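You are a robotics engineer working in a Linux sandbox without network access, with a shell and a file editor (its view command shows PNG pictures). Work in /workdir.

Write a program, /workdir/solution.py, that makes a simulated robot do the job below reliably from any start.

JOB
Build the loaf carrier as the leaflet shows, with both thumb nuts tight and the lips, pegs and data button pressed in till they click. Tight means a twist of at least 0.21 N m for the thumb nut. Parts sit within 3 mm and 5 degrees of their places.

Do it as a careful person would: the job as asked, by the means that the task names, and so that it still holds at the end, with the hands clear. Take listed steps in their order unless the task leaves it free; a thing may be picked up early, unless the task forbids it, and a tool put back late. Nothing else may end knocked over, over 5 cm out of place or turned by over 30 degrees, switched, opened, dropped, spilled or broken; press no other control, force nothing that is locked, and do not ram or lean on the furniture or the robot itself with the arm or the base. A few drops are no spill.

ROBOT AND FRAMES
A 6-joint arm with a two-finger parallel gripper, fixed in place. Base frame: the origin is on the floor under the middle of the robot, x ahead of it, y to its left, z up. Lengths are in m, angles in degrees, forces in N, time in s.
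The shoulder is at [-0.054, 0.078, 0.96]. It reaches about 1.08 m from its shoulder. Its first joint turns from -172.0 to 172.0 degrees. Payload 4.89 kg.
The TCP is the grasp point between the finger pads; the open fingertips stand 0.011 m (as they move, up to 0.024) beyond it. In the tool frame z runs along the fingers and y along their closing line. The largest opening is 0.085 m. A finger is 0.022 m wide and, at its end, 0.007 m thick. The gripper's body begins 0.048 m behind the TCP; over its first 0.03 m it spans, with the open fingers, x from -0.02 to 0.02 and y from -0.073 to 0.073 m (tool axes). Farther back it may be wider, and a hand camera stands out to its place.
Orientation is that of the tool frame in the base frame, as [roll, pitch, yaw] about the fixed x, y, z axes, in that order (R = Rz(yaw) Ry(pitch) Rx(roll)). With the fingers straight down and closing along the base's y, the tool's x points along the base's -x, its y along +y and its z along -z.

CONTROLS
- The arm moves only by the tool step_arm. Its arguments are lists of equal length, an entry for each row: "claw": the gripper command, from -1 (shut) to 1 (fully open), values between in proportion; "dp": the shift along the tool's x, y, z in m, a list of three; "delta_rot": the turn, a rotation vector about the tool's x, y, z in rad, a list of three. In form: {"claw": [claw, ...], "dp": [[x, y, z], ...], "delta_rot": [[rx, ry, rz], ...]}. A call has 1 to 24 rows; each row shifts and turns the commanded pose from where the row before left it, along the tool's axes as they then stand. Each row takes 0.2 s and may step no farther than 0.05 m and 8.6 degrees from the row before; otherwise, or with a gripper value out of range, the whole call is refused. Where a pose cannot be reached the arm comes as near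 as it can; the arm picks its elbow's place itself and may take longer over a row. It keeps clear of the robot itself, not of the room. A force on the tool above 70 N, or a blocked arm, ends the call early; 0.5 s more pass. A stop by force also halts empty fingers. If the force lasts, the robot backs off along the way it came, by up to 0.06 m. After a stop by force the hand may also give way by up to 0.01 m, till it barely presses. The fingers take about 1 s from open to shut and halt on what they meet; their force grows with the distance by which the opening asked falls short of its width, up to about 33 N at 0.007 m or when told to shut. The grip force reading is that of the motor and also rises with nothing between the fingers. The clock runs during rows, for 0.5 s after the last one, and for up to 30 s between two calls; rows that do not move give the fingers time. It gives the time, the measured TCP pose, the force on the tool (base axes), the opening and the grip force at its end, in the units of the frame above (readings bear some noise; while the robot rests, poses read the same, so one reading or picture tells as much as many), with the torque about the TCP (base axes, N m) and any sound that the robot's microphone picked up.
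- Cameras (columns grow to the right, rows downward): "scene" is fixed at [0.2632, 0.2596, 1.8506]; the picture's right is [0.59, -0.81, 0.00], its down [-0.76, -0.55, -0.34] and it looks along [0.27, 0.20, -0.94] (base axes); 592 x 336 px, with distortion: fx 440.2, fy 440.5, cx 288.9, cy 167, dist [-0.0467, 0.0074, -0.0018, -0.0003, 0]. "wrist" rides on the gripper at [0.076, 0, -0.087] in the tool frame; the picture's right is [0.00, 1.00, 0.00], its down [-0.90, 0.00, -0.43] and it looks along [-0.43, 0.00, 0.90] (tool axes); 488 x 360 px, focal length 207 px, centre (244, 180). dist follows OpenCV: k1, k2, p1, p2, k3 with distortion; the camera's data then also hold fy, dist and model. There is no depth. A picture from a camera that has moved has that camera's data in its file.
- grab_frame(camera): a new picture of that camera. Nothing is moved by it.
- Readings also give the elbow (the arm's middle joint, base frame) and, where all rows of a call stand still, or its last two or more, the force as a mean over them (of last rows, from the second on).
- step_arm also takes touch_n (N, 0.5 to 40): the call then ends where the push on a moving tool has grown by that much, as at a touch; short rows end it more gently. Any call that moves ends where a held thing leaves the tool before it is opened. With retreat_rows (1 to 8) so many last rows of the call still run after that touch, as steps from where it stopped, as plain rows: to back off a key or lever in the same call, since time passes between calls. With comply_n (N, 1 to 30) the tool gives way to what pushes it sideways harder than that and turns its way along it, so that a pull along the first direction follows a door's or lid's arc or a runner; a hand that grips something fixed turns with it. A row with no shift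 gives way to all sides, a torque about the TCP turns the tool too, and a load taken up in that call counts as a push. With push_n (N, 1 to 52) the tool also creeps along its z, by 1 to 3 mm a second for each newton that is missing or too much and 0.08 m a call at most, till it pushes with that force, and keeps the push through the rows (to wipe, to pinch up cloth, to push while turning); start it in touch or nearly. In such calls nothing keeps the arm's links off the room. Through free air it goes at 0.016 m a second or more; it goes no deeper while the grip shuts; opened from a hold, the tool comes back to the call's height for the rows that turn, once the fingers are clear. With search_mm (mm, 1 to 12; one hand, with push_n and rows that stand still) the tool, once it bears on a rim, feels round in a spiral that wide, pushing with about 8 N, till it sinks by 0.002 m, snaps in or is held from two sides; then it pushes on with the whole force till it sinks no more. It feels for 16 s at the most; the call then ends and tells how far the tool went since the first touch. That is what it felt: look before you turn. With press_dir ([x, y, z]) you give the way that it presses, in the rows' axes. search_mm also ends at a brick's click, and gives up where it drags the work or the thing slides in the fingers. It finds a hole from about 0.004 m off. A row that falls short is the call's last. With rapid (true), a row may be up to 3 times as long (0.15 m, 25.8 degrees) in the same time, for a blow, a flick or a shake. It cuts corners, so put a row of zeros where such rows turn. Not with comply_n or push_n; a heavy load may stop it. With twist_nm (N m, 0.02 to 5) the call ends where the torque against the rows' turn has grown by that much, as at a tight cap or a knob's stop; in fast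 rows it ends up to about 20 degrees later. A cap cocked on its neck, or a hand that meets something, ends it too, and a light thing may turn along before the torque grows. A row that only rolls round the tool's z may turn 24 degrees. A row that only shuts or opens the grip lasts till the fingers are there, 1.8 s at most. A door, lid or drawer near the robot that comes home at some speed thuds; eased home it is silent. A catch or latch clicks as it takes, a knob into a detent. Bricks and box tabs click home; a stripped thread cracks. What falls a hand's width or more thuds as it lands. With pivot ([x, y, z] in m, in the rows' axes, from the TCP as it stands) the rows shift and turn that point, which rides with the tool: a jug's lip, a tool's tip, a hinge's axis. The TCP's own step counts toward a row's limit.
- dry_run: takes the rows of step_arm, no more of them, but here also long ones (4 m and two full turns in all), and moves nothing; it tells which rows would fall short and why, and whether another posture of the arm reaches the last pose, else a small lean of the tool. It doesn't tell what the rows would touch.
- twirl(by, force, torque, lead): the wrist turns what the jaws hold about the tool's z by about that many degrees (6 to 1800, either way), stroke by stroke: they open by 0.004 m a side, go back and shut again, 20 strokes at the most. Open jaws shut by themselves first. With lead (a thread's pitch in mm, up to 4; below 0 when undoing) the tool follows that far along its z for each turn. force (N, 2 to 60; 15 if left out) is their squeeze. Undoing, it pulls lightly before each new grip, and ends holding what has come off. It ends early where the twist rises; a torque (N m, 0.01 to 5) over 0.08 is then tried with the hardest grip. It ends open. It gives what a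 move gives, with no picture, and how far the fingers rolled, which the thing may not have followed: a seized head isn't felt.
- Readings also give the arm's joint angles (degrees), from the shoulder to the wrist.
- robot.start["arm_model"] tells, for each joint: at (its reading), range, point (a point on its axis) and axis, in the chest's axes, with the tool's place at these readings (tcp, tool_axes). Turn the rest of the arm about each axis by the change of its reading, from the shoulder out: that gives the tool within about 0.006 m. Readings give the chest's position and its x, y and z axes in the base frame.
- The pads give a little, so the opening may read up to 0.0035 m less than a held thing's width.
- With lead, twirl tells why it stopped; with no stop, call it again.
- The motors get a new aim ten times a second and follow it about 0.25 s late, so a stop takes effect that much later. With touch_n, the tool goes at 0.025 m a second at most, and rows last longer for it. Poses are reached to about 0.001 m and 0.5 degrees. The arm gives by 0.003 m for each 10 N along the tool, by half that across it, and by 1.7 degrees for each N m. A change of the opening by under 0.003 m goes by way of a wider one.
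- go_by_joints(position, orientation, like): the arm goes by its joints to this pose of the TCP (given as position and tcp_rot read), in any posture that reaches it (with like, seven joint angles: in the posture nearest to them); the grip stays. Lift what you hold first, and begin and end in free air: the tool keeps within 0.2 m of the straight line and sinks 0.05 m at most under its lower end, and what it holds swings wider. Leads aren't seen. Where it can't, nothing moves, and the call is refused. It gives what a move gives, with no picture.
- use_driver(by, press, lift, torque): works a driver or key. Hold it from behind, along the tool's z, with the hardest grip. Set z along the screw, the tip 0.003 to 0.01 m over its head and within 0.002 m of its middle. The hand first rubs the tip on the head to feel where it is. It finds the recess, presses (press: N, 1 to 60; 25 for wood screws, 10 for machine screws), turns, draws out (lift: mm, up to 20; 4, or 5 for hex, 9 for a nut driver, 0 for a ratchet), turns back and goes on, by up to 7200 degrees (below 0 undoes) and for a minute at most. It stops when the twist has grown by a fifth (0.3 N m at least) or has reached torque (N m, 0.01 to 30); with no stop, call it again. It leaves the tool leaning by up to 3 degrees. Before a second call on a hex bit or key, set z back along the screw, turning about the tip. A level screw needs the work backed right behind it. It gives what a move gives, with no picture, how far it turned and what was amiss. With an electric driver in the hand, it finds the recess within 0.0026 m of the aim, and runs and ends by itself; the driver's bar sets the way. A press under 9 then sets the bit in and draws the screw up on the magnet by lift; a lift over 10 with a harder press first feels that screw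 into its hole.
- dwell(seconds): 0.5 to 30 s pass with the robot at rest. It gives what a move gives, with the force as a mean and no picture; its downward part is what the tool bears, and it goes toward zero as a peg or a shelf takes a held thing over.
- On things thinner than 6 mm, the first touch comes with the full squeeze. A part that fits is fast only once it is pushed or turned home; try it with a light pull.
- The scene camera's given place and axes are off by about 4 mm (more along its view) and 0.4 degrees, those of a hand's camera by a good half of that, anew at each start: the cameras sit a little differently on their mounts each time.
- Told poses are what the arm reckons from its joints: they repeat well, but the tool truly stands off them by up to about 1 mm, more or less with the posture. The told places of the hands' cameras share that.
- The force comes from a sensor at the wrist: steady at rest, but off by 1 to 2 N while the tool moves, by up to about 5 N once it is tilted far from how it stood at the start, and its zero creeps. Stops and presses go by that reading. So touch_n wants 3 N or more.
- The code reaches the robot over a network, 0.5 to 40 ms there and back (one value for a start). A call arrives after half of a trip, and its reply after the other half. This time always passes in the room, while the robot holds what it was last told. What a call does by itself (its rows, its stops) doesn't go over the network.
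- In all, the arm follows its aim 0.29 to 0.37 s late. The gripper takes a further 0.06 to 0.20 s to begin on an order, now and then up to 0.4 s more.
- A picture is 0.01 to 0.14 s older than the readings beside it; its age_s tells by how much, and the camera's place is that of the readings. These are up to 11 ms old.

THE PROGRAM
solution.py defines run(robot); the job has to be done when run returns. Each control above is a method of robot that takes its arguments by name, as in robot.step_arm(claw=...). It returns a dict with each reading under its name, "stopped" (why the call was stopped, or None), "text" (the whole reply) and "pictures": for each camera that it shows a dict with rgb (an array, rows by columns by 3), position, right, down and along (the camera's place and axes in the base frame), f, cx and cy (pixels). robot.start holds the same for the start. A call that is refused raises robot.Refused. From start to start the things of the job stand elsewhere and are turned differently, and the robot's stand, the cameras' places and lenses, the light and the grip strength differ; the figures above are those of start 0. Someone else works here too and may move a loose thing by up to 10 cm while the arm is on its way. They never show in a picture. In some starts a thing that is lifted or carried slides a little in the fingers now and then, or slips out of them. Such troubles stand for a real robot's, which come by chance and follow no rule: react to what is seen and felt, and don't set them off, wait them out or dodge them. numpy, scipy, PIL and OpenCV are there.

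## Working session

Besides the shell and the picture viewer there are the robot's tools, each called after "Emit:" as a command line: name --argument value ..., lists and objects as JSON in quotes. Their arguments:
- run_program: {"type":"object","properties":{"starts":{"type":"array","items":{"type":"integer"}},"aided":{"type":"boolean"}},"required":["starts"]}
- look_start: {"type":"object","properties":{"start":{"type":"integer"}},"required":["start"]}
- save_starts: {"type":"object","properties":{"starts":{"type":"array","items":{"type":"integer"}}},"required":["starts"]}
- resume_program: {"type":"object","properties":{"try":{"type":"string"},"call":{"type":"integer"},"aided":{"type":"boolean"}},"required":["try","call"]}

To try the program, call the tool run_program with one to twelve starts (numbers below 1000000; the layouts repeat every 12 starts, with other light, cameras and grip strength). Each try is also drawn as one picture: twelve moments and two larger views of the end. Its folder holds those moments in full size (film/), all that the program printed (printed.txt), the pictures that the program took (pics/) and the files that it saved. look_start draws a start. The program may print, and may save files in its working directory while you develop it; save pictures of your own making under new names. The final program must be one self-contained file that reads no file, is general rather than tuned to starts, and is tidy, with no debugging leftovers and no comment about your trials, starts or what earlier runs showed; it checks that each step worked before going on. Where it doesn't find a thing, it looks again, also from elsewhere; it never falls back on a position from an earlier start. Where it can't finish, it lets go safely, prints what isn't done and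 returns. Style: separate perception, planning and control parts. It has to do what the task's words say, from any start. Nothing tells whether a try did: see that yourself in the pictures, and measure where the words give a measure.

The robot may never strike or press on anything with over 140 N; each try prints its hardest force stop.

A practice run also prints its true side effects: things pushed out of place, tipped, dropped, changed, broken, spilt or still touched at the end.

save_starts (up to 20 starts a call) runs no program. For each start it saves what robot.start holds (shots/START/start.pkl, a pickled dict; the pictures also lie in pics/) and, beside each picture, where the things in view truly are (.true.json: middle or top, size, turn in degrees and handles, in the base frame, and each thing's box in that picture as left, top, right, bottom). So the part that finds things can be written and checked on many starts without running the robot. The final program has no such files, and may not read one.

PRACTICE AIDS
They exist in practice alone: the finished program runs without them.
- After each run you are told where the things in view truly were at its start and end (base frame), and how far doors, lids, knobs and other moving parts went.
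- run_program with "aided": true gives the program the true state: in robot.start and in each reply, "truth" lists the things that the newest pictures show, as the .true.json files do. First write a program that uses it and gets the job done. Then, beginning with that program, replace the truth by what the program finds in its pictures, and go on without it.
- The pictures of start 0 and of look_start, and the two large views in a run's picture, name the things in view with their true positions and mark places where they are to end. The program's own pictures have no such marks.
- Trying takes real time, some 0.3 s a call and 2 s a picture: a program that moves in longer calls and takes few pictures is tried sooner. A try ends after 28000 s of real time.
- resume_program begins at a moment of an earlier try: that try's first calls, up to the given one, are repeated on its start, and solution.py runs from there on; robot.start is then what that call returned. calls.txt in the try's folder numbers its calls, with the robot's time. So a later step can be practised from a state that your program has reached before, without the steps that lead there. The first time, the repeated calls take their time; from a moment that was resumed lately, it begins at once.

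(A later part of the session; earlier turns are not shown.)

Emit:
run_program --starts '[12,13,14,15,16,17,18,19,20,21,22,23]' --aided true

```text
start 12: the program crashed; ended at 7 s after 3 calls; force stops 0; side effects: none; picture: runs/014_start12/film.png
truly, at the start (base frame, m): carrier floor middle [0.656, 0.44, 0.819], turned -89.0 degrees; end plate middle [0.66, 0.81, 0.802], turned -90.0 degrees; divider middle [0.49, 0.81, 0.787], turned -90.0 degrees; end plate middle [0.66, 0.73, 0.802], turned -90.0 degrees; divider middle [0.49, 0.73, 0.787], turned -90.0 degrees; fence rod middle [0.615, 0.138, 0.814], turned -90.0 degrees; fence rod middle [0.615, 0.08, 0.814], turned -90.0 degrees; fence rod middle [0.615, 0.022, 0.814], turned -90.0 degrees; fence rod middle [0.675, 0.138, 0.814], turned -90.0 degrees; fence rod middle [0.675, 0.08, 0.814], turned -90.0 degrees; fence rod middle [0.675, 0.022, 0.814], turned -90.0 degrees; top rail middle [0.455, 0.425, 0.756], turned -90.0 degrees; lip strip middle [0.399, 0.695, 0.748], turned -87.0 degrees; lip strip middle [0.486, 0.655, 0.748], turned 2.0 degrees; lip strip middle [0.52, 0.299, 0.748], turned 75.0 degrees; thumb nut middle [0.419, 0.415, 0.749], turned -143.0 degrees
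truly, at the end (base frame, m): carrier floor middle [0.656, 0.44, 0.819], turned -89.0 degrees; end plate middle [0.66, 0.81, 0.802], turned -90.0 degrees; divider middle [0.49, 0.81, 0.787], turned -90.0 degrees; end plate middle [0.66, 0.73, 0.802], turned -90.0 degrees; divider middle [0.49, 0.73, 0.787], turned -90.0 degrees; fence rod middle [0.615, 0.138, 0.814], turned -90.0 degrees; fence rod middle [0.615, 0.08, 0.814], turned -90.0 degrees; fence rod middle [0.615, 0.022, 0.814], turned -90.0 degrees; fence rod middle [0.675, 0.138, 0.814], turned -90.0 degrees; fence rod middle [0.675, 0.08, 0.814], turned -90.0 degrees; fence rod middle [0.675, 0.022, 0.814], turned -90.0 degrees; top rail middle [0.455, 0.425, 0.756], turned -90.0 degrees; lip strip middle [0.399, 0.695, 0.748], turned -87.0 degrees; lip strip middle [0.486, 0.655, 0.748], turned 2.0 degrees; lip strip middle [0.52, 0.299, 0.748], turned 75.0 degrees; thumb nut middle [0.419, 0.415, 0.749], turned -143.0 degrees
Traceback (most recent call last):
  File "solution.py", line 1513, in run
    for z in az: V+=view(turn(Z,z)@(0.74,0,BENCH_Z),0.52,z+90,0)
                    ~~~~^^^^^^^^^^^^^^^^^^^^^^^^^^^^^^^^^^^^^^^^
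  File "solution.py", line 1508, in view
    return [e.look()]
            ~~~~~~^^
  File "solution.py", line 1014, in look
    view = View(reply['pictures']['wrist'], None, reply['width'], self.mount)
                                                  ~~~~~^^^^^^^^^
KeyError: 'width'

start 13: the program crashed; ended at 5 s after 3 calls; force stops 0; side effects: none; picture: runs/014_start13/film.png
truly, at the start (base frame, m): carrier floor middle [0.752, 0.403, 0.819], turned -89.0 degrees; end plate middle [0.76, 0.76, 0.802], turned -90.0 degrees; divider middle [0.59, 0.76, 0.787], turned -90.0 degrees; end plate middle [0.76, 0.68, 0.802], turned -90.0 degrees; divider middle [0.59, 0.68, 0.787], turned -90.0 degrees; fence rod middle [0.715, 0.088, 0.814], turned -90.0 degrees; fence rod middle [0.715, 0.03, 0.814], turned -90.0 degrees; fence rod middle [0.715, -0.028, 0.814], turned -90.0 degrees; fence rod middle [0.775, 0.088, 0.814], turned -90.0 degrees; fence rod middle [0.775, 0.03, 0.814], turned -90.0 degrees; fence rod middle [0.775, -0.028, 0.814], turned -90.0 degrees; top rail middle [0.555, 0.375, 0.756], turned -90.0 degrees; lip strip middle [0.622, 0.502, 0.748], turned -87.0 degrees; lip strip middle [0.883, 0.589, 0.748], turned -84.0 degrees; lip strip middle [0.85, 0.217, 0.748], turned 82.0 degrees; thumb nut middle [0.703, -0.106, 0.749], turned -62.0 degrees
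truly, at the end (base frame, m): carrier floor middle [0.752, 0.403, 0.819], turned -89.0 degrees; end plate middle [0.76, 0.76, 0.802], turned -90.0 degrees; divider middle [0.59, 0.76, 0.787], turned -90.0 degrees; end plate middle [0.76, 0.68, 0.802], turned -90.0 degrees; divider middle [0.59, 0.68, 0.787], turned -90.0 degrees; fence rod middle [0.715, 0.088, 0.814], turned -90.0 degrees; fence rod middle [0.715, 0.03, 0.814], turned -90.0 degrees; fence rod middle [0.715, -0.028, 0.814], turned -90.0 degrees; fence rod middle [0.775, 0.088, 0.814], turned -90.0 degrees; fence rod middle [0.775, 0.03, 0.814], turned -90.0 degrees; fence rod middle [0.775, -0.028, 0.814], turned -90.0 degrees; top rail middle [0.555, 0.375, 0.756], turned -90.0 degrees; lip strip middle [0.622, 0.502, 0.748], turned -87.0 degrees; lip strip middle [0.883, 0.589, 0.748], turned -84.0 degrees; lip strip middle [0.85, 0.217, 0.748], turned 82.0 degrees; thumb nut middle [0.703, -0.106, 0.749], turned -62.0 degrees
Traceback (most recent call last):
  File "solution.py", line 1513, in run
    for z in az: V+=view(turn(Z,z)@(0.74,0,BENCH_Z),0.52,z+90,0)
                    ~~~~^^^^^^^^^^^^^^^^^^^^^^^^^^^^^^^^^^^^^^^^
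  File "solution.py", line 1508, in view
    return [e.look()]
            ~~~~~~^^
  File "solution.py", line 1014, in look
    view = View(reply['pictures']['wrist'], None, reply['width'], self.mount)
                                                  ~~~~~^^^^^^^^^
KeyError: 'width'

start 14: the program crashed; ended at 6 s after 3 calls; force stops 0; side effects: none; picture: runs/014_start14/film.png
truly, at the start (base frame, m): carrier floor middle [0.65, 0.425, 0.819], turned -90.0 degrees; end plate middle [0.66, 0.81, 0.802], turned -90.0 degrees; divider middle [0.49, 0.81, 0.787], turned -90.0 degrees; end plate middle [0.66, 0.73, 0.802], turned -90.0 degrees; divider middle [0.49, 0.73, 0.787], turned -90.0 degrees; fence rod middle [0.615, 0.138, 0.814], turned -90.0 degrees; fence rod middle [0.615, 0.08, 0.814], turned -90.0 degrees; fence rod middle [0.615, 0.022, 0.814], turned -90.0 degrees; fence rod middle [0.675, 0.138, 0.814], turned -90.0 degrees; fence rod middle [0.675, 0.08, 0.814], turned -90.0 degrees; fence rod middle [0.675, 0.022, 0.814], turned -90.0 degrees; top rail middle [0.455, 0.425, 0.756], turned -90.0 degrees; lip strip middle [0.497, 0.902, 0.748], turned -53.0 degrees; lip strip middle [0.612, 0.653, 0.748], turned -177.0 degrees; lip strip middle [0.67, 0.183, 0.748], turned 159.0 degrees; thumb nut middle [0.623, -0.019, 0.749], turned -115.0 degrees
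truly, at the end (base frame, m): carrier floor middle [0.65, 0.425, 0.819], turned -90.0 degrees; end plate middle [0.66, 0.81, 0.802], turned -90.0 degrees; divider middle [0.49, 0.81, 0.787], turned -90.0 degrees; end plate middle [0.66, 0.73, 0.802], turned -90.0 degrees; divider middle [0.49, 0.73, 0.787], turned -90.0 degrees; fence rod middle [0.615, 0.138, 0.814], turned -90.0 degrees; fence rod middle [0.615, 0.08, 0.814], turned -90.0 degrees; fence rod middle [0.615, 0.022, 0.814], turned -90.0 degrees; fence rod middle [0.675, 0.138, 0.814], turned -90.0 degrees; fence rod middle [0.675, 0.08, 0.814], turned -90.0 degrees; fence rod middle [0.675, 0.022, 0.814], turned -90.0 degrees; top rail middle [0.455, 0.425, 0.756], turned -90.0 degrees; lip strip middle [0.497, 0.902, 0.748], turned -53.0 degrees; lip strip middle [0.612, 0.653, 0.748], turned -177.0 degrees; lip strip middle [0.67, 0.183, 0.748], turned 159.0 degrees; thumb nut middle [0.623, -0.019, 0.749], turned -115.0 degrees
Traceback (most recent call last):
  File "solution.py", line 1513, in run
    for z in az: V+=view(turn(Z,z)@(0.74,0,BENCH_Z),0.52,z+90,0)
                    ~~~~^^^^^^^^^^^^^^^^^^^^^^^^^^^^^^^^^^^^^^^^
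  File "solution.py", line 1508, in view
    return [e.look()]
            ~~~~~~^^
  File "solution.py", line 1014, in look
    view = View(reply['pictures']['wrist'], None, reply['width'], self.mount)
                                                  ~~~~~^^^^^^^^^
KeyError: 'width'

start 15: the program crashed; ended at 7 s after 3 calls; force stops 0; side effects: none; picture: runs/014_start15/film.png
truly, at the start (base frame, m): carrier floor middle [0.714, 0.358, 0.819], turned -89.0 degrees; end plate middle [0.71, 0.76, 0.802], turned -90.0 degrees; divider middle [0.54, 0.76, 0.787], turned -90.0 degrees; end plate middle [0.71, 0.68, 0.802], turned -90.0 degrees; divider middle [0.54, 0.68, 0.787], turned -90.0 degrees; fence rod middle [0.665, 0.088, 0.814], turned -90.0 degrees; fence rod middle [0.665, 0.03, 0.814], turned -90.0 degrees; fence rod middle [0.665, -0.028, 0.814], turned -90.0 degrees; fence rod middle [0.725, 0.088, 0.814], turned -90.0 degrees; fence rod middle [0.725, 0.03, 0.814], turned -90.0 degrees; fence rod middle [0.725, -0.028, 0.814], turned -90.0 degrees; top rail middle [0.505, 0.375, 0.756], turned -90.0 degrees; lip strip middle [0.582, 0.521, 0.748], turned -112.0 degrees; lip strip middle [0.814, 0.224, 0.748], turned -91.0 degrees; lip strip middle [0.579, -0.127, 0.748], turned -38.0 degrees; thumb nut middle [0.544, 0.042, 0.765], turned -18.0 degrees
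truly, at the end (base frame, m): carrier floor middle [0.714, 0.358, 0.819], turned -89.0 degrees; end plate middle [0.71, 0.76, 0.802], turned -90.0 degrees; divider middle [0.54, 0.76, 0.787], turned -90.0 degrees; end plate middle [0.71, 0.68, 0.802], turned -90.0 degrees; divider middle [0.54, 0.68, 0.787], turned -90.0 degrees; fence rod middle [0.665, 0.088, 0.814], turned -90.0 degrees; fence rod middle [0.665, 0.03, 0.814], turned -90.0 degrees; fence rod middle [0.665, -0.028, 0.814], turned -90.0 degrees; fence rod middle [0.725, 0.088, 0.814], turned -90.0 degrees; fence rod middle [0.725, 0.03, 0.814], turned -90.0 degrees; fence rod middle [0.725, -0.028, 0.814], turned -90.0 degrees; top rail middle [0.505, 0.375, 0.756], turned -90.0 degrees; lip strip middle [0.582, 0.521, 0.748], turned -112.0 degrees; lip strip middle [0.814, 0.224, 0.748], turned -91.0 degrees; lip strip middle [0.579, -0.127, 0.748], turned -38.0 degrees; thumb nut middle [0.544, 0.042, 0.765], turned -18.0 degrees
Traceback (most recent call last):
  File "solution.py", line 1513, in run
    for z in az: V+=view(turn(Z,z)@(0.74,0,BENCH_Z),0.52,z+90,0)
                    ~~~~^^^^^^^^^^^^^^^^^^^^^^^^^^^^^^^^^^^^^^^^
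  File "solution.py", line 1508, in view
    return [e.look()]
            ~~~~~~^^
  File "solution.py", line 1014, in look
    view = View(reply['pictures']['wrist'], None, reply['width'], self.mount)
                                                  ~~~~~^^^^^^^^^
KeyError: 'width'

start 16: the program crashed; ended at 7 s after 3 calls; force stops 0; side effects: none; picture: runs/014_start16/film.png
truly, at the start (base frame, m): carrier floor middle [0.75, 0.375, 0.819], turned -90.0 degrees; end plate middle [0.76, 0.76, 0.802], turned -90.0 degrees; divider middle [0.59, 0.76, 0.787], turned -90.0 degrees; end plate middle [0.76, 0.68, 0.802], turned -90.0 degrees; divider middle [0.59, 0.68, 0.787], turned -90.0 degrees; fence rod middle [0.715, 0.088, 0.814], turned -90.0 degrees; fence rod middle [0.715, 0.03, 0.814], turned -90.0 degrees; fence rod middle [0.715, -0.028, 0.814], turned -90.0 degrees; fence rod middle [0.775, 0.088, 0.814], turned -90.0 degrees; fence rod middle [0.775, 0.03, 0.814], turned -90.0 degrees; fence rod middle [0.775, -0.028, 0.814], turned -90.0 degrees; top rail middle [0.555, 0.375, 0.756], turned -90.0 degrees; lip strip middle [0.628, 0.616, 0.748], turned 169.0 degrees; lip strip middle [0.617, 0.415, 0.748], turned -66.0 degrees; lip strip middle [0.926, 0.126, 0.748], turned -1.0 degrees; thumb nut middle [0.82, -0.063, 0.749], turned 0.0 degrees
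truly, at the end (base frame, m): carrier floor middle [0.75, 0.375, 0.819], turned -90.0 degrees; end plate middle [0.76, 0.76, 0.802], turned -90.0 degrees; divider middle [0.59, 0.76, 0.787], turned -90.0 degrees; end plate middle [0.76, 0.68, 0.802], turned -90.0 degrees; divider middle [0.59, 0.68, 0.787], turned -90.0 degrees; fence rod middle [0.715, 0.088, 0.814], turned -90.0 degrees; fence rod middle [0.715, 0.03, 0.814], turned -90.0 degrees; fence rod middle [0.715, -0.028, 0.814], turned -90.0 degrees; fence rod middle [0.775, 0.088, 0.814], turned -90.0 degrees; fence rod middle [0.775, 0.03, 0.814], turned -90.0 degrees; fence rod middle [0.775, -0.028, 0.814], turned -90.0 degrees; top rail middle [0.555, 0.375, 0.756], turned -90.0 degrees; lip strip middle [0.628, 0.616, 0.748], turned 169.0 degrees; lip strip middle [0.617, 0.415, 0.748], turned -66.0 degrees; lip strip middle [0.926, 0.126, 0.748], turned -1.0 degrees; thumb nut middle [0.82, -0.063, 0.749], turned 0.0 degrees
Traceback (most recent call last):
  File "solution.py", line 1513, in run
    for z in az: V+=view(turn(Z,z)@(0.74,0,BENCH_Z),0.52,z+90,0)
                    ~~~~^^^^^^^^^^^^^^^^^^^^^^^^^^^^^^^^^^^^^^^^
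  File "solution.py", line 1508, in view
    return [e.look()]
            ~~~~~~^^
  File "solution.py", line 1014, in look
    view = View(reply['pictures']['wrist'], None, reply['width'], self.mount)
                                                  ~~~~~^^^^^^^^^
KeyError: 'width'

start 17: the program crashed; ended at 7 s after 3 calls; force stops 0; side effects: none; picture: runs/014_start17/film.png
truly, at the start (base frame, m): carrier floor middle [0.654, 0.462, 0.819], turned -91.0 degrees; end plate middle [0.66, 0.81, 0.802], turned -90.0 degrees; divider middle [0.49, 0.81, 0.787], turned -90.0 degrees; end plate middle [0.66, 0.73, 0.802], turned -90.0 degrees; divider middle [0.49, 0.73, 0.787], turned -90.0 degrees; fence rod middle [0.615, 0.138, 0.814], turned -90.0 degrees; fence rod middle [0.615, 0.08, 0.814], turned -90.0 degrees; fence rod middle [0.615, 0.022, 0.814], turned -90.0 degrees; fence rod middle [0.675, 0.138, 0.814], turned -90.0 degrees; fence rod middle [0.675, 0.08, 0.814], turned -90.0 degrees; fence rod middle [0.675, 0.022, 0.814], turned -90.0 degrees; top rail middle [0.455, 0.425, 0.756], turned -90.0 degrees; lip strip middle [0.522, 0.603, 0.748], turned -83.0 degrees; lip strip middle [0.546, 0.328, 0.748], turned -84.0 degrees; lip strip middle [0.838, 0.094, 0.748], turned -50.0 degrees; thumb nut middle [0.508, 0.072, 0.765], turned -172.0 degrees
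truly, at the end (base frame, m): carrier floor middle [0.654, 0.462, 0.819], turned -91.0 degrees; end plate middle [0.66, 0.81, 0.802], turned -90.0 degrees; divider middle [0.49, 0.81, 0.787], turned -90.0 degrees; end plate middle [0.66, 0.73, 0.802], turned -90.0 degrees; divider middle [0.49, 0.73, 0.787], turned -90.0 degrees; fence rod middle [0.615, 0.138, 0.814], turned -90.0 degrees; fence rod middle [0.615, 0.08, 0.814], turned -90.0 degrees; fence rod middle [0.615, 0.022, 0.814], turned -90.0 degrees; fence rod middle [0.675, 0.138, 0.814], turned -90.0 degrees; fence rod middle [0.675, 0.08, 0.814], turned -90.0 degrees; fence rod middle [0.675, 0.022, 0.814], turned -90.0 degrees; top rail middle [0.455, 0.425, 0.756], turned -90.0 degrees; lip strip middle [0.522, 0.603, 0.748], turned -83.0 degrees; lip strip middle [0.838, 0.094, 0.748], turned -50.0 degrees; thumb nut middle [0.508, 0.072, 0.765], turned -172.0 degrees; thumb nut middle [0.503, -0.07, 0.749], turned -63.0 degrees
Traceback (most recent call last):
  File "solution.py", line 1513, in run
    for z in az: V+=view(turn(Z,z)@(0.74,0,BENCH_Z),0.52,z+90,0)
                    ~~~~^^^^^^^^^^^^^^^^^^^^^^^^^^^^^^^^^^^^^^^^
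  File "solution.py", line 1508, in view
    return [e.look()]
            ~~~~~~^^
  File "solution.py", line 1014, in look
    view = View(reply['pictures']['wrist'], None, reply['width'], self.mount)
                                                  ~~~~~^^^^^^^^^
KeyError: 'width'

start 18: the program crashed; ended at 7 s after 3 calls; force stops 0; side effects: none; picture: runs/014_start18/film.png
truly, at the start (base frame, m): carrier floor middle [0.75, 0.406, 0.819], turned -89.0 degrees; end plate middle [0.76, 0.81, 0.802], turned -90.0 degrees; divider middle [0.59, 0.81, 0.787], turned -90.0 degrees; end plate middle [0.76, 0.73, 0.802], turned -90.0 degrees; divider middle [0.59, 0.73, 0.787], turned -90.0 degrees; fence rod middle [0.715, 0.138, 0.814], turned -90.0 degrees; fence rod middle [0.715, 0.08, 0.814], turned -90.0 degrees; fence rod middle [0.715, 0.022, 0.814], turned -90.0 degrees; fence rod middle [0.775, 0.138, 0.814], turned -90.0 degrees; fence rod middle [0.775, 0.08, 0.814], turned -90.0 degrees; fence rod middle [0.775, 0.022, 0.814], turned -90.0 degrees; top rail middle [0.555, 0.425, 0.756], turned -90.0 degrees; lip strip middle [0.836, 0.648, 0.748], turned 176.0 degrees; lip strip middle [0.852, 0.441, 0.748], turned 95.0 degrees; lip strip middle [0.617, 0.55, 0.748], turned -81.0 degrees; thumb nut middle [0.553, -0.015, 0.752], turned -57.0 degrees
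truly, at the end (base frame, m): carrier floor middle [0.75, 0.406, 0.819], turned -89.0 degrees; end plate middle [0.76, 0.81, 0.802], turned -90.0 degrees; divider middle [0.59, 0.81, 0.787], turned -90.0 degrees; end plate middle [0.76, 0.73, 0.802], turned -90.0 degrees; divider middle [0.59, 0.73, 0.787], turned -90.0 degrees; fence rod middle [0.715, 0.138, 0.814], turned -90.0 degrees; fence rod middle [0.715, 0.08, 0.814], turned -90.0 degrees; fence rod middle [0.715, 0.022, 0.814], turned -90.0 degrees; fence rod middle [0.775, 0.138, 0.814], turned -90.0 degrees; fence rod middle [0.775, 0.08, 0.814], turned -90.0 degrees; fence rod middle [0.775, 0.022, 0.814], turned -90.0 degrees; top rail middle [0.555, 0.425, 0.756], turned -90.0 degrees; lip strip middle [0.836, 0.648, 0.748], turned 176.0 degrees; lip strip middle [0.852, 0.441, 0.748], turned 95.0 degrees; lip strip middle [0.617, 0.55, 0.748], turned -81.0 degrees; thumb nut middle [0.553, -0.015, 0.752], turned -57.0 degrees
Traceback (most recent call last):
  File "solution.py", line 1513, in run
    for z in az: V+=view(turn(Z,z)@(0.74,0,BENCH_Z),0.52,z+90,0)
                    ~~~~^^^^^^^^^^^^^^^^^^^^^^^^^^^^^^^^^^^^^^^^
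  File "solution.py", line 1508, in view
    return [e.look()]
            ~~~~~~^^
  File "solution.py", line 1014, in look
    view = View(reply['pictures']['wrist'], None, reply['width'], self.mount)
                                                  ~~~~~^^^^^^^^^
KeyError: 'width'

start 19: the program crashed; ended at 4 s after 3 calls; force stops 0; side effects: none; picture: runs/014_start19/film.png
truly, at the start (base frame, m): carrier floor middle [0.65, 0.375, 0.819], turned -90.0 degrees; end plate middle [0.66, 0.76, 0.802], turned -90.0 degrees; divider middle [0.49, 0.76, 0.787], turned -90.0 degrees; end plate middle [0.66, 0.68, 0.802], turned -90.0 degrees; divider middle [0.49, 0.68, 0.787], turned -90.0 degrees; fence rod middle [0.615, 0.088, 0.814], turned -90.0 degrees; fence rod middle [0.615, 0.03, 0.814], turned -90.0 degrees; fence rod middle [0.615, -0.028, 0.814], turned -90.0 degrees; fence rod middle [0.675, 0.088, 0.814], turned -90.0 degrees; fence rod middle [0.675, 0.03, 0.814], turned -90.0 degrees; fence rod middle [0.675, -0.028, 0.814], turned -90.0 degrees; top rail middle [0.455, 0.375, 0.756], turned -90.0 degrees; lip strip middle [0.532, 0.448, 0.748], turned 74.0 degrees; lip strip middle [0.406, 0.475, 0.748], turned 85.0 degrees; lip strip middle [0.529, -0.128, 0.748], turned 176.0 degrees; thumb nut middle [0.716, 0.06, 0.749], turned 133.0 degrees
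truly, at the end (base frame, m): carrier floor middle [0.65, 0.375, 0.819], turned -90.0 degrees; end plate middle [0.66, 0.76, 0.802], turned -90.0 degrees; divider middle [0.49, 0.76, 0.787], turned -90.0 degrees; end plate middle [0.66, 0.68, 0.802], turned -90.0 degrees; divider middle [0.49, 0.68, 0.787], turned -90.0 degrees; fence rod middle [0.615, 0.088, 0.814], turned -90.0 degrees; fence rod middle [0.615, 0.03, 0.814], turned -90.0 degrees; fence rod middle [0.615, -0.028, 0.814], turned -90.0 degrees; fence rod middle [0.675, 0.088, 0.814], turned -90.0 degrees; fence rod middle [0.675, 0.03, 0.814], turned -90.0 degrees; fence rod middle [0.675, -0.028, 0.814], turned -90.0 degrees; top rail middle [0.455, 0.375, 0.756], turned -90.0 degrees; lip strip middle [0.532, 0.448, 0.748], turned 74.0 degrees; lip strip middle [0.406, 0.475, 0.748], turned 85.0 degrees; lip strip middle [0.529, -0.128, 0.748], turned 176.0 degrees; thumb nut middle [0.716, 0.06, 0.749], turned 133.0 degrees
Traceback (most recent call last):
  File "solution.py", line 1513, in run
    for z in az: V+=view(turn(Z,z)@(0.74,0,BENCH_Z),0.52,z+90,0)
                    ~~~~^^^^^^^^^^^^^^^^^^^^^^^^^^^^^^^^^^^^^^^^
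  File "solution.py", line 1508, in view
    return [e.look()]
            ~~~~~~^^
  File "solution.py", line 1014, in look
    view = View(reply['pictures']['wrist'], None, reply['width'], self.mount)
                                                  ~~~~~^^^^^^^^^
KeyError: 'width'

start 20: the program crashed; ended at 7 s after 3 calls; force stops 0; side effects: none; picture: runs/014_start20/film.png
truly, at the start (base frame, m): carrier floor middle [0.634, 0.498, 0.819], turned -88.0 degrees; end plate middle [0.66, 0.86, 0.802], turned -90.0 degrees; divider middle [0.49, 0.86, 0.787], turned -90.0 degrees; end plate middle [0.66, 0.78, 0.802], turned -90.0 degrees; divider middle [0.49, 0.78, 0.787], turned -90.0 degrees; fence rod middle [0.615, 0.188, 0.814], turned -90.0 degrees; fence rod middle [0.615, 0.13, 0.814], turned -90.0 degrees; fence rod middle [0.615, 0.072, 0.814], turned -90.0 degrees; fence rod middle [0.675, 0.188, 0.814], turned -90.0 degrees; fence rod middle [0.675, 0.13, 0.814], turned -90.0 degrees; fence rod middle [0.675, 0.072, 0.814], turned -90.0 degrees; top rail middle [0.455, 0.475, 0.756], turned -90.0 degrees; lip strip middle [0.514, 0.541, 0.748], turned -98.0 degrees; lip strip middle [0.398, 0.597, 0.748], turned -74.0 degrees; lip strip middle [0.519, 0.366, 0.748], turned -69.0 degrees; thumb nut middle [0.449, 0.009, 0.749], turned -74.0 degrees
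truly, at the end (base frame, m): carrier floor middle [0.634, 0.498, 0.819], turned -88.0 degrees; end plate middle [0.66, 0.86, 0.802], turned -90.0 degrees; divider middle [0.49, 0.86, 0.787], turned -90.0 degrees; end plate middle [0.66, 0.78, 0.802], turned -90.0 degrees; divider middle [0.49, 0.78, 0.787], turned -90.0 degrees; fence rod middle [0.615, 0.188, 0.814], turned -90.0 degrees; fence rod middle [0.615, 0.13, 0.814], turned -90.0 degrees; fence rod middle [0.615, 0.072, 0.814], turned -90.0 degrees; fence rod middle [0.675, 0.188, 0.814], turned -90.0 degrees; fence rod middle [0.675, 0.13, 0.814], turned -90.0 degrees; fence rod middle [0.675, 0.072, 0.814], turned -90.0 degrees; top rail middle [0.455, 0.475, 0.756], turned -90.0 degrees; lip strip middle [0.514, 0.541, 0.748], turned -98.0 degrees; lip strip middle [0.398, 0.597, 0.748], turned -74.0 degrees; lip strip middle [0.519, 0.366, 0.748], turned -69.0 degrees; thumb nut middle [0.449, 0.009, 0.749], turned -74.0 degrees
Traceback (most recent call last):
  File "solution.py", line 1513, in run
    for z in az: V+=view(turn(Z,z)@(0.74,0,BENCH_Z),0.52,z+90,0)
                    ~~~~^^^^^^^^^^^^^^^^^^^^^^^^^^^^^^^^^^^^^^^^
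  File "solution.py", line 1508, in view
    return [e.look()]
            ~~~~~~^^
  File "solution.py", line 1014, in look
    view = View(reply['pictures']['wrist'], None, reply['width'], self.mount)
                                                  ~~~~~^^^^^^^^^
KeyError: 'width'

start 21: the program crashed; ended at 5 s after 3 calls; force stops 0; side effects: none; picture: runs/014_start21/film.png
truly, at the start (base frame, m): carrier floor middle [0.581, 0.119, 0.819], turned -90.0 degrees; end plate middle [0.61, 0.51, 0.802], turned -90.0 degrees; divider middle [0.44, 0.51, 0.787], turned -90.0 degrees; end plate middle [0.61, 0.43, 0.802], turned -90.0 degrees; divider middle [0.44, 0.43, 0.787], turned -90.0 degrees; fence rod middle [0.565, -0.162, 0.814], turned -90.0 degrees; fence rod middle [0.565, -0.22, 0.814], turned -90.0 degrees; fence rod middle [0.565, -0.278, 0.814], turned -90.0 degrees; fence rod middle [0.625, -0.162, 0.814], turned -90.0 degrees; fence rod middle [0.625, -0.22, 0.814], turned -90.0 degrees; fence rod middle [0.625, -0.278, 0.814], turned -90.0 degrees; top rail middle [0.405, 0.125, 0.756], turned -90.0 degrees; lip strip middle [0.655, 0.358, 0.748], turned -172.0 degrees; lip strip middle [0.462, 0.258, 0.748], turned -74.0 degrees; lip strip middle [0.356, 0.228, 0.748], turned 88.0 degrees; thumb nut middle [0.624, -0.121, 0.749], turned 179.0 degrees
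truly, at the end (base frame, m): carrier floor middle [0.581, 0.119, 0.819], turned -90.0 degrees; end plate middle [0.61, 0.51, 0.802], turned -90.0 degrees; divider middle [0.44, 0.51, 0.787], turned -90.0 degrees; end plate middle [0.61, 0.43, 0.802], turned -90.0 degrees; divider middle [0.44, 0.43, 0.787], turned -90.0 degrees; fence rod middle [0.565, -0.162, 0.814], turned -90.0 degrees; fence rod middle [0.565, -0.22, 0.814], turned -90.0 degrees; fence rod middle [0.565, -0.278, 0.814], turned -90.0 degrees; fence rod middle [0.625, -0.162, 0.814], turned -90.0 degrees; fence rod middle [0.625, -0.22, 0.814], turned -90.0 degrees; fence rod middle [0.625, -0.278, 0.814], turned -90.0 degrees; top rail middle [0.405, 0.125, 0.756], turned -90.0 degrees; lip strip middle [0.655, 0.358, 0.748], turned -172.0 degrees; lip strip middle [0.462, 0.258, 0.748], turned -74.0 degrees; lip strip middle [0.356, 0.228, 0.748], turned 88.0 degrees; thumb nut middle [0.624, -0.121, 0.749], turned 179.0 degrees
Traceback (most recent call last):
  File "solution.py", line 1513, in run
    for z in az: V+=view(turn(Z,z)@(0.74,0,BENCH_Z),0.52,z+90,0)
                    ~~~~^^^^^^^^^^^^^^^^^^^^^^^^^^^^^^^^^^^^^^^^
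  File "solution.py", line 1508, in view
    return [e.look()]
            ~~~~~~^^
  File "solution.py", line 1014, in look
    view = View(reply['pictures']['wrist'], None, reply['width'], self.mount)
                                                  ~~~~~^^^^^^^^^
KeyError: 'width'

start 22: the program crashed; ended at 7 s after 3 calls; force stops 0; side effects: none; picture: runs/014_start22/film.png
truly, at the start (base frame, m): carrier floor middle [0.628, 0.431, 0.819], turned -86.0 degrees; end plate middle [0.61, 0.81, 0.802], turned -90.0 degrees; divider middle [0.44, 0.81, 0.787], turned -90.0 degrees; end plate middle [0.61, 0.73, 0.802], turned -90.0 degrees; divider middle [0.44, 0.73, 0.787], turned -90.0 degrees; fence rod middle [0.565, 0.138, 0.814], turned -90.0 degrees; fence rod middle [0.565, 0.08, 0.814], turned -90.0 degrees; fence rod middle [0.565, 0.022, 0.814], turned -90.0 degrees; fence rod middle [0.625, 0.138, 0.814], turned -90.0 degrees; fence rod middle [0.625, 0.08, 0.814], turned -90.0 degrees; fence rod middle [0.625, 0.022, 0.814], turned -90.0 degrees; top rail middle [0.405, 0.425, 0.756], turned -90.0 degrees; lip strip middle [0.358, 0.613, 0.748], turned 85.0 degrees; lip strip middle [0.482, 0.406, 0.748], turned -132.0 degrees; lip strip middle [0.365, 0.139, 0.748], turned -72.0 degrees; thumb nut middle [0.459, 0.265, 0.749], turned -98.0 degrees
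truly, at the end (base frame, m): carrier floor middle [0.628, 0.431, 0.819], turned -86.0 degrees; end plate middle [0.61, 0.81, 0.802], turned -90.0 degrees; divider middle [0.44, 0.81, 0.787], turned -90.0 degrees; end plate middle [0.61, 0.73, 0.802], turned -90.0 degrees; divider middle [0.44, 0.73, 0.787], turned -90.0 degrees; fence rod middle [0.565, 0.138, 0.814], turned -90.0 degrees; fence rod middle [0.565, 0.08, 0.814], turned -90.0 degrees; fence rod middle [0.565, 0.022, 0.814], turned -90.0 degrees; fence rod middle [0.625, 0.138, 0.814], turned -90.0 degrees; fence rod middle [0.625, 0.08, 0.814], turned -90.0 degrees; fence rod middle [0.625, 0.022, 0.814], turned -90.0 degrees; top rail middle [0.405, 0.425, 0.756], turned -90.0 degrees; lip strip middle [0.358, 0.613, 0.748], turned 85.0 degrees; lip strip middle [0.482, 0.406, 0.748], turned -132.0 degrees; lip strip middle [0.365, 0.139, 0.748], turned -72.0 degrees; thumb nut middle [0.459, 0.265, 0.749], turned -98.0 degrees
Traceback (most recent call last):
  File "solution.py", line 1513, in run
    for z in az: V+=view(turn(Z,z)@(0.74,0,BENCH_Z),0.52,z+90,0)
                    ~~~~^^^^^^^^^^^^^^^^^^^^^^^^^^^^^^^^^^^^^^^^
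  File "solution.py", line 1508, in view
    return [e.look()]
            ~~~~~~^^
  File "solution.py", line 1014, in look
    view = View(reply['pictures']['wrist'], None, reply['width'], self.mount)
                                                  ~~~~~^^^^^^^^^
KeyError: 'width'

start 23: the program crashed; ended at 7 s after 3 calls; force stops 0; side effects: none; picture: runs/014_start23/film.png
truly, at the start (base frame, m): carrier floor middle [0.636, 0.37, 0.819], turned -90.0 degrees; end plate middle [0.61, 0.81, 0.802], turned -90.0 degrees; divider middle [0.44, 0.81, 0.787], turned -90.0 degrees; end plate middle [0.61, 0.73, 0.802], turned -90.0 degrees; divider middle [0.44, 0.73, 0.787], turned -90.0 degrees; fence rod middle [0.565, 0.138, 0.814], turned -90.0 degrees; fence rod middle [0.565, 0.08, 0.814], turned -90.0 degrees; fence rod middle [0.565, 0.022, 0.814], turned -90.0 degrees; fence rod middle [0.625, 0.138, 0.814], turned -90.0 degrees; fence rod middle [0.625, 0.08, 0.814], turned -90.0 degrees; fence rod middle [0.625, 0.022, 0.814], turned -90.0 degrees; top rail middle [0.405, 0.425, 0.756], turned -90.0 degrees; lip strip middle [0.502, 0.565, 0.748], turned 94.0 degrees; lip strip middle [0.464, 0.477, 0.748], turned -93.0 degrees; lip strip middle [0.531, 0.272, 0.748], turned -98.0 degrees; thumb nut middle [0.53, 0.377, 0.749], turned -157.0 degrees
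truly, at the end (base frame, m): carrier floor middle [0.636, 0.37, 0.819], turned -90.0 degrees; end plate middle [0.61, 0.81, 0.802], turned -90.0 degrees; divider middle [0.44, 0.81, 0.787], turned -90.0 degrees; end plate middle [0.61, 0.73, 0.802], turned -90.0 degrees; divider middle [0.44, 0.73, 0.787], turned -90.0 degrees; fence rod middle [0.565, 0.08, 0.814], turned -90.0 degrees; fence rod middle [0.565, 0.022, 0.814], turned -90.0 degrees; fence rod middle [0.625, 0.138, 0.814], turned -90.0 degrees; fence rod middle [0.625, 0.08, 0.814], turned -90.0 degrees; fence rod middle [0.625, 0.022, 0.814], turned -90.0 degrees; top rail middle [0.405, 0.425, 0.756], turned -90.0 degrees; lip strip middle [0.502, 0.565, 0.748], turned 94.0 degrees; lip strip middle [0.464, 0.477, 0.748], turned -93.0 degrees; lip strip middle [0.531, 0.272, 0.748], turned -98.0 degrees; thumb nut middle [0.53, 0.377, 0.749], turned -157.0 degrees; lifting peg middle [0.686, 0.096, 0.758], turned 133.0 degrees
Traceback (most recent call last):
  File "solution.py", line 1513, in run
    for z in az: V+=view(turn(Z,z)@(0.74,0,BENCH_Z),0.52,z+90,0)
                    ~~~~^^^^^^^^^^^^^^^^^^^^^^^^^^^^^^^^^^^^^^^^
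  File "solution.py", line 1508, in view
    return [e.look()]
            ~~~~~~^^
  File "solution.py", line 1014, in look
    view = View(reply['pictures']['wrist'], None, reply['width'], self.mount)
                                                  ~~~~~^^^^^^^^^
KeyError: 'width'
```

```bash
cd /workdir; ls; cat build.sh labbuild.sh; wc -l src/*.py *.py
```

```text
ba.py
build.sh
build0.sh
core.py
dev.py
dims.py
dv.py
e1.py
e2.py
e3.py
e4.py
e5.py
e6.py
exp.py
kin.py
lab.py
labbuild.sh
lib0.py
m9.npy
mosaic.py
oracle.txt
pfit.py
pics
rect.py
runs
shots
small.py
solution.py
src
start0
t1.py
t2.py
t3.py
t4.py
t5.py
t6.py
t7.py
t8.py
v
x9.npy
#!/bin/sh
cd /workdir
cat src/[0-8]*.py > core.py
cat src/[0-8]*.py ${1:-src/90_run.py} > solution.py
#!/bin/sh
# labbuild.sh START EXPFILE [state files...]
cd /workdir; S=$1; F=$2; shift; shift
python - "$S" "$@" > /tmp/pre.py <<'P'
import pickle,sys,os
st=pickle.load(open('shots/%s/start.pkl'%sys.argv[1],'rb'))
d={k:st[k] for k in ('arm_model','chest position','position','tcp_rot')}; d['wrist']={k:list(map(float,st['pictures']['wrist'][k])) for k in ('position','right','down','along')}
print('START=%r'%pickle.dumps(d)); print('STATES=%r'%{os.path.basename(f):open(f,'rb').read() for f in sys.argv[2:]})
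P
cat oracle.txt /tmp/pre.py lab.py $F > /tmp/run.py; ./build.sh /tmp/run.py
    12 src/00_head.py
   263 src/10_geometry.py
   214 src/20_parts.py
   314 src/30_fit.py
   215 src/40_find.py
   201 src/50_reach.py
   185 src/60_grasps.py
    96 src/70_arm.py
    47 ba.py
  1500 core.py
    33 dev.py
    29 dims.py
    48 dv.py
    19 e1.py
    15 e2.py
    15 e3.py
    63 e4.py
    48 e5.py
    22 e6.py
    44 exp.py
    32 kin.py
    92 lab.py
    62 lib0.py
    22 mosaic.py
    27 pfit.py
    37 rect.py
    25 small.py
  1522 solution.py
    14 t1.py
    17 t2.py
     9 t3.py
    16 t4.py
    15 t5.py
     6 t6.py
    21 t7.py
    17 t8.py
  5317 total
```

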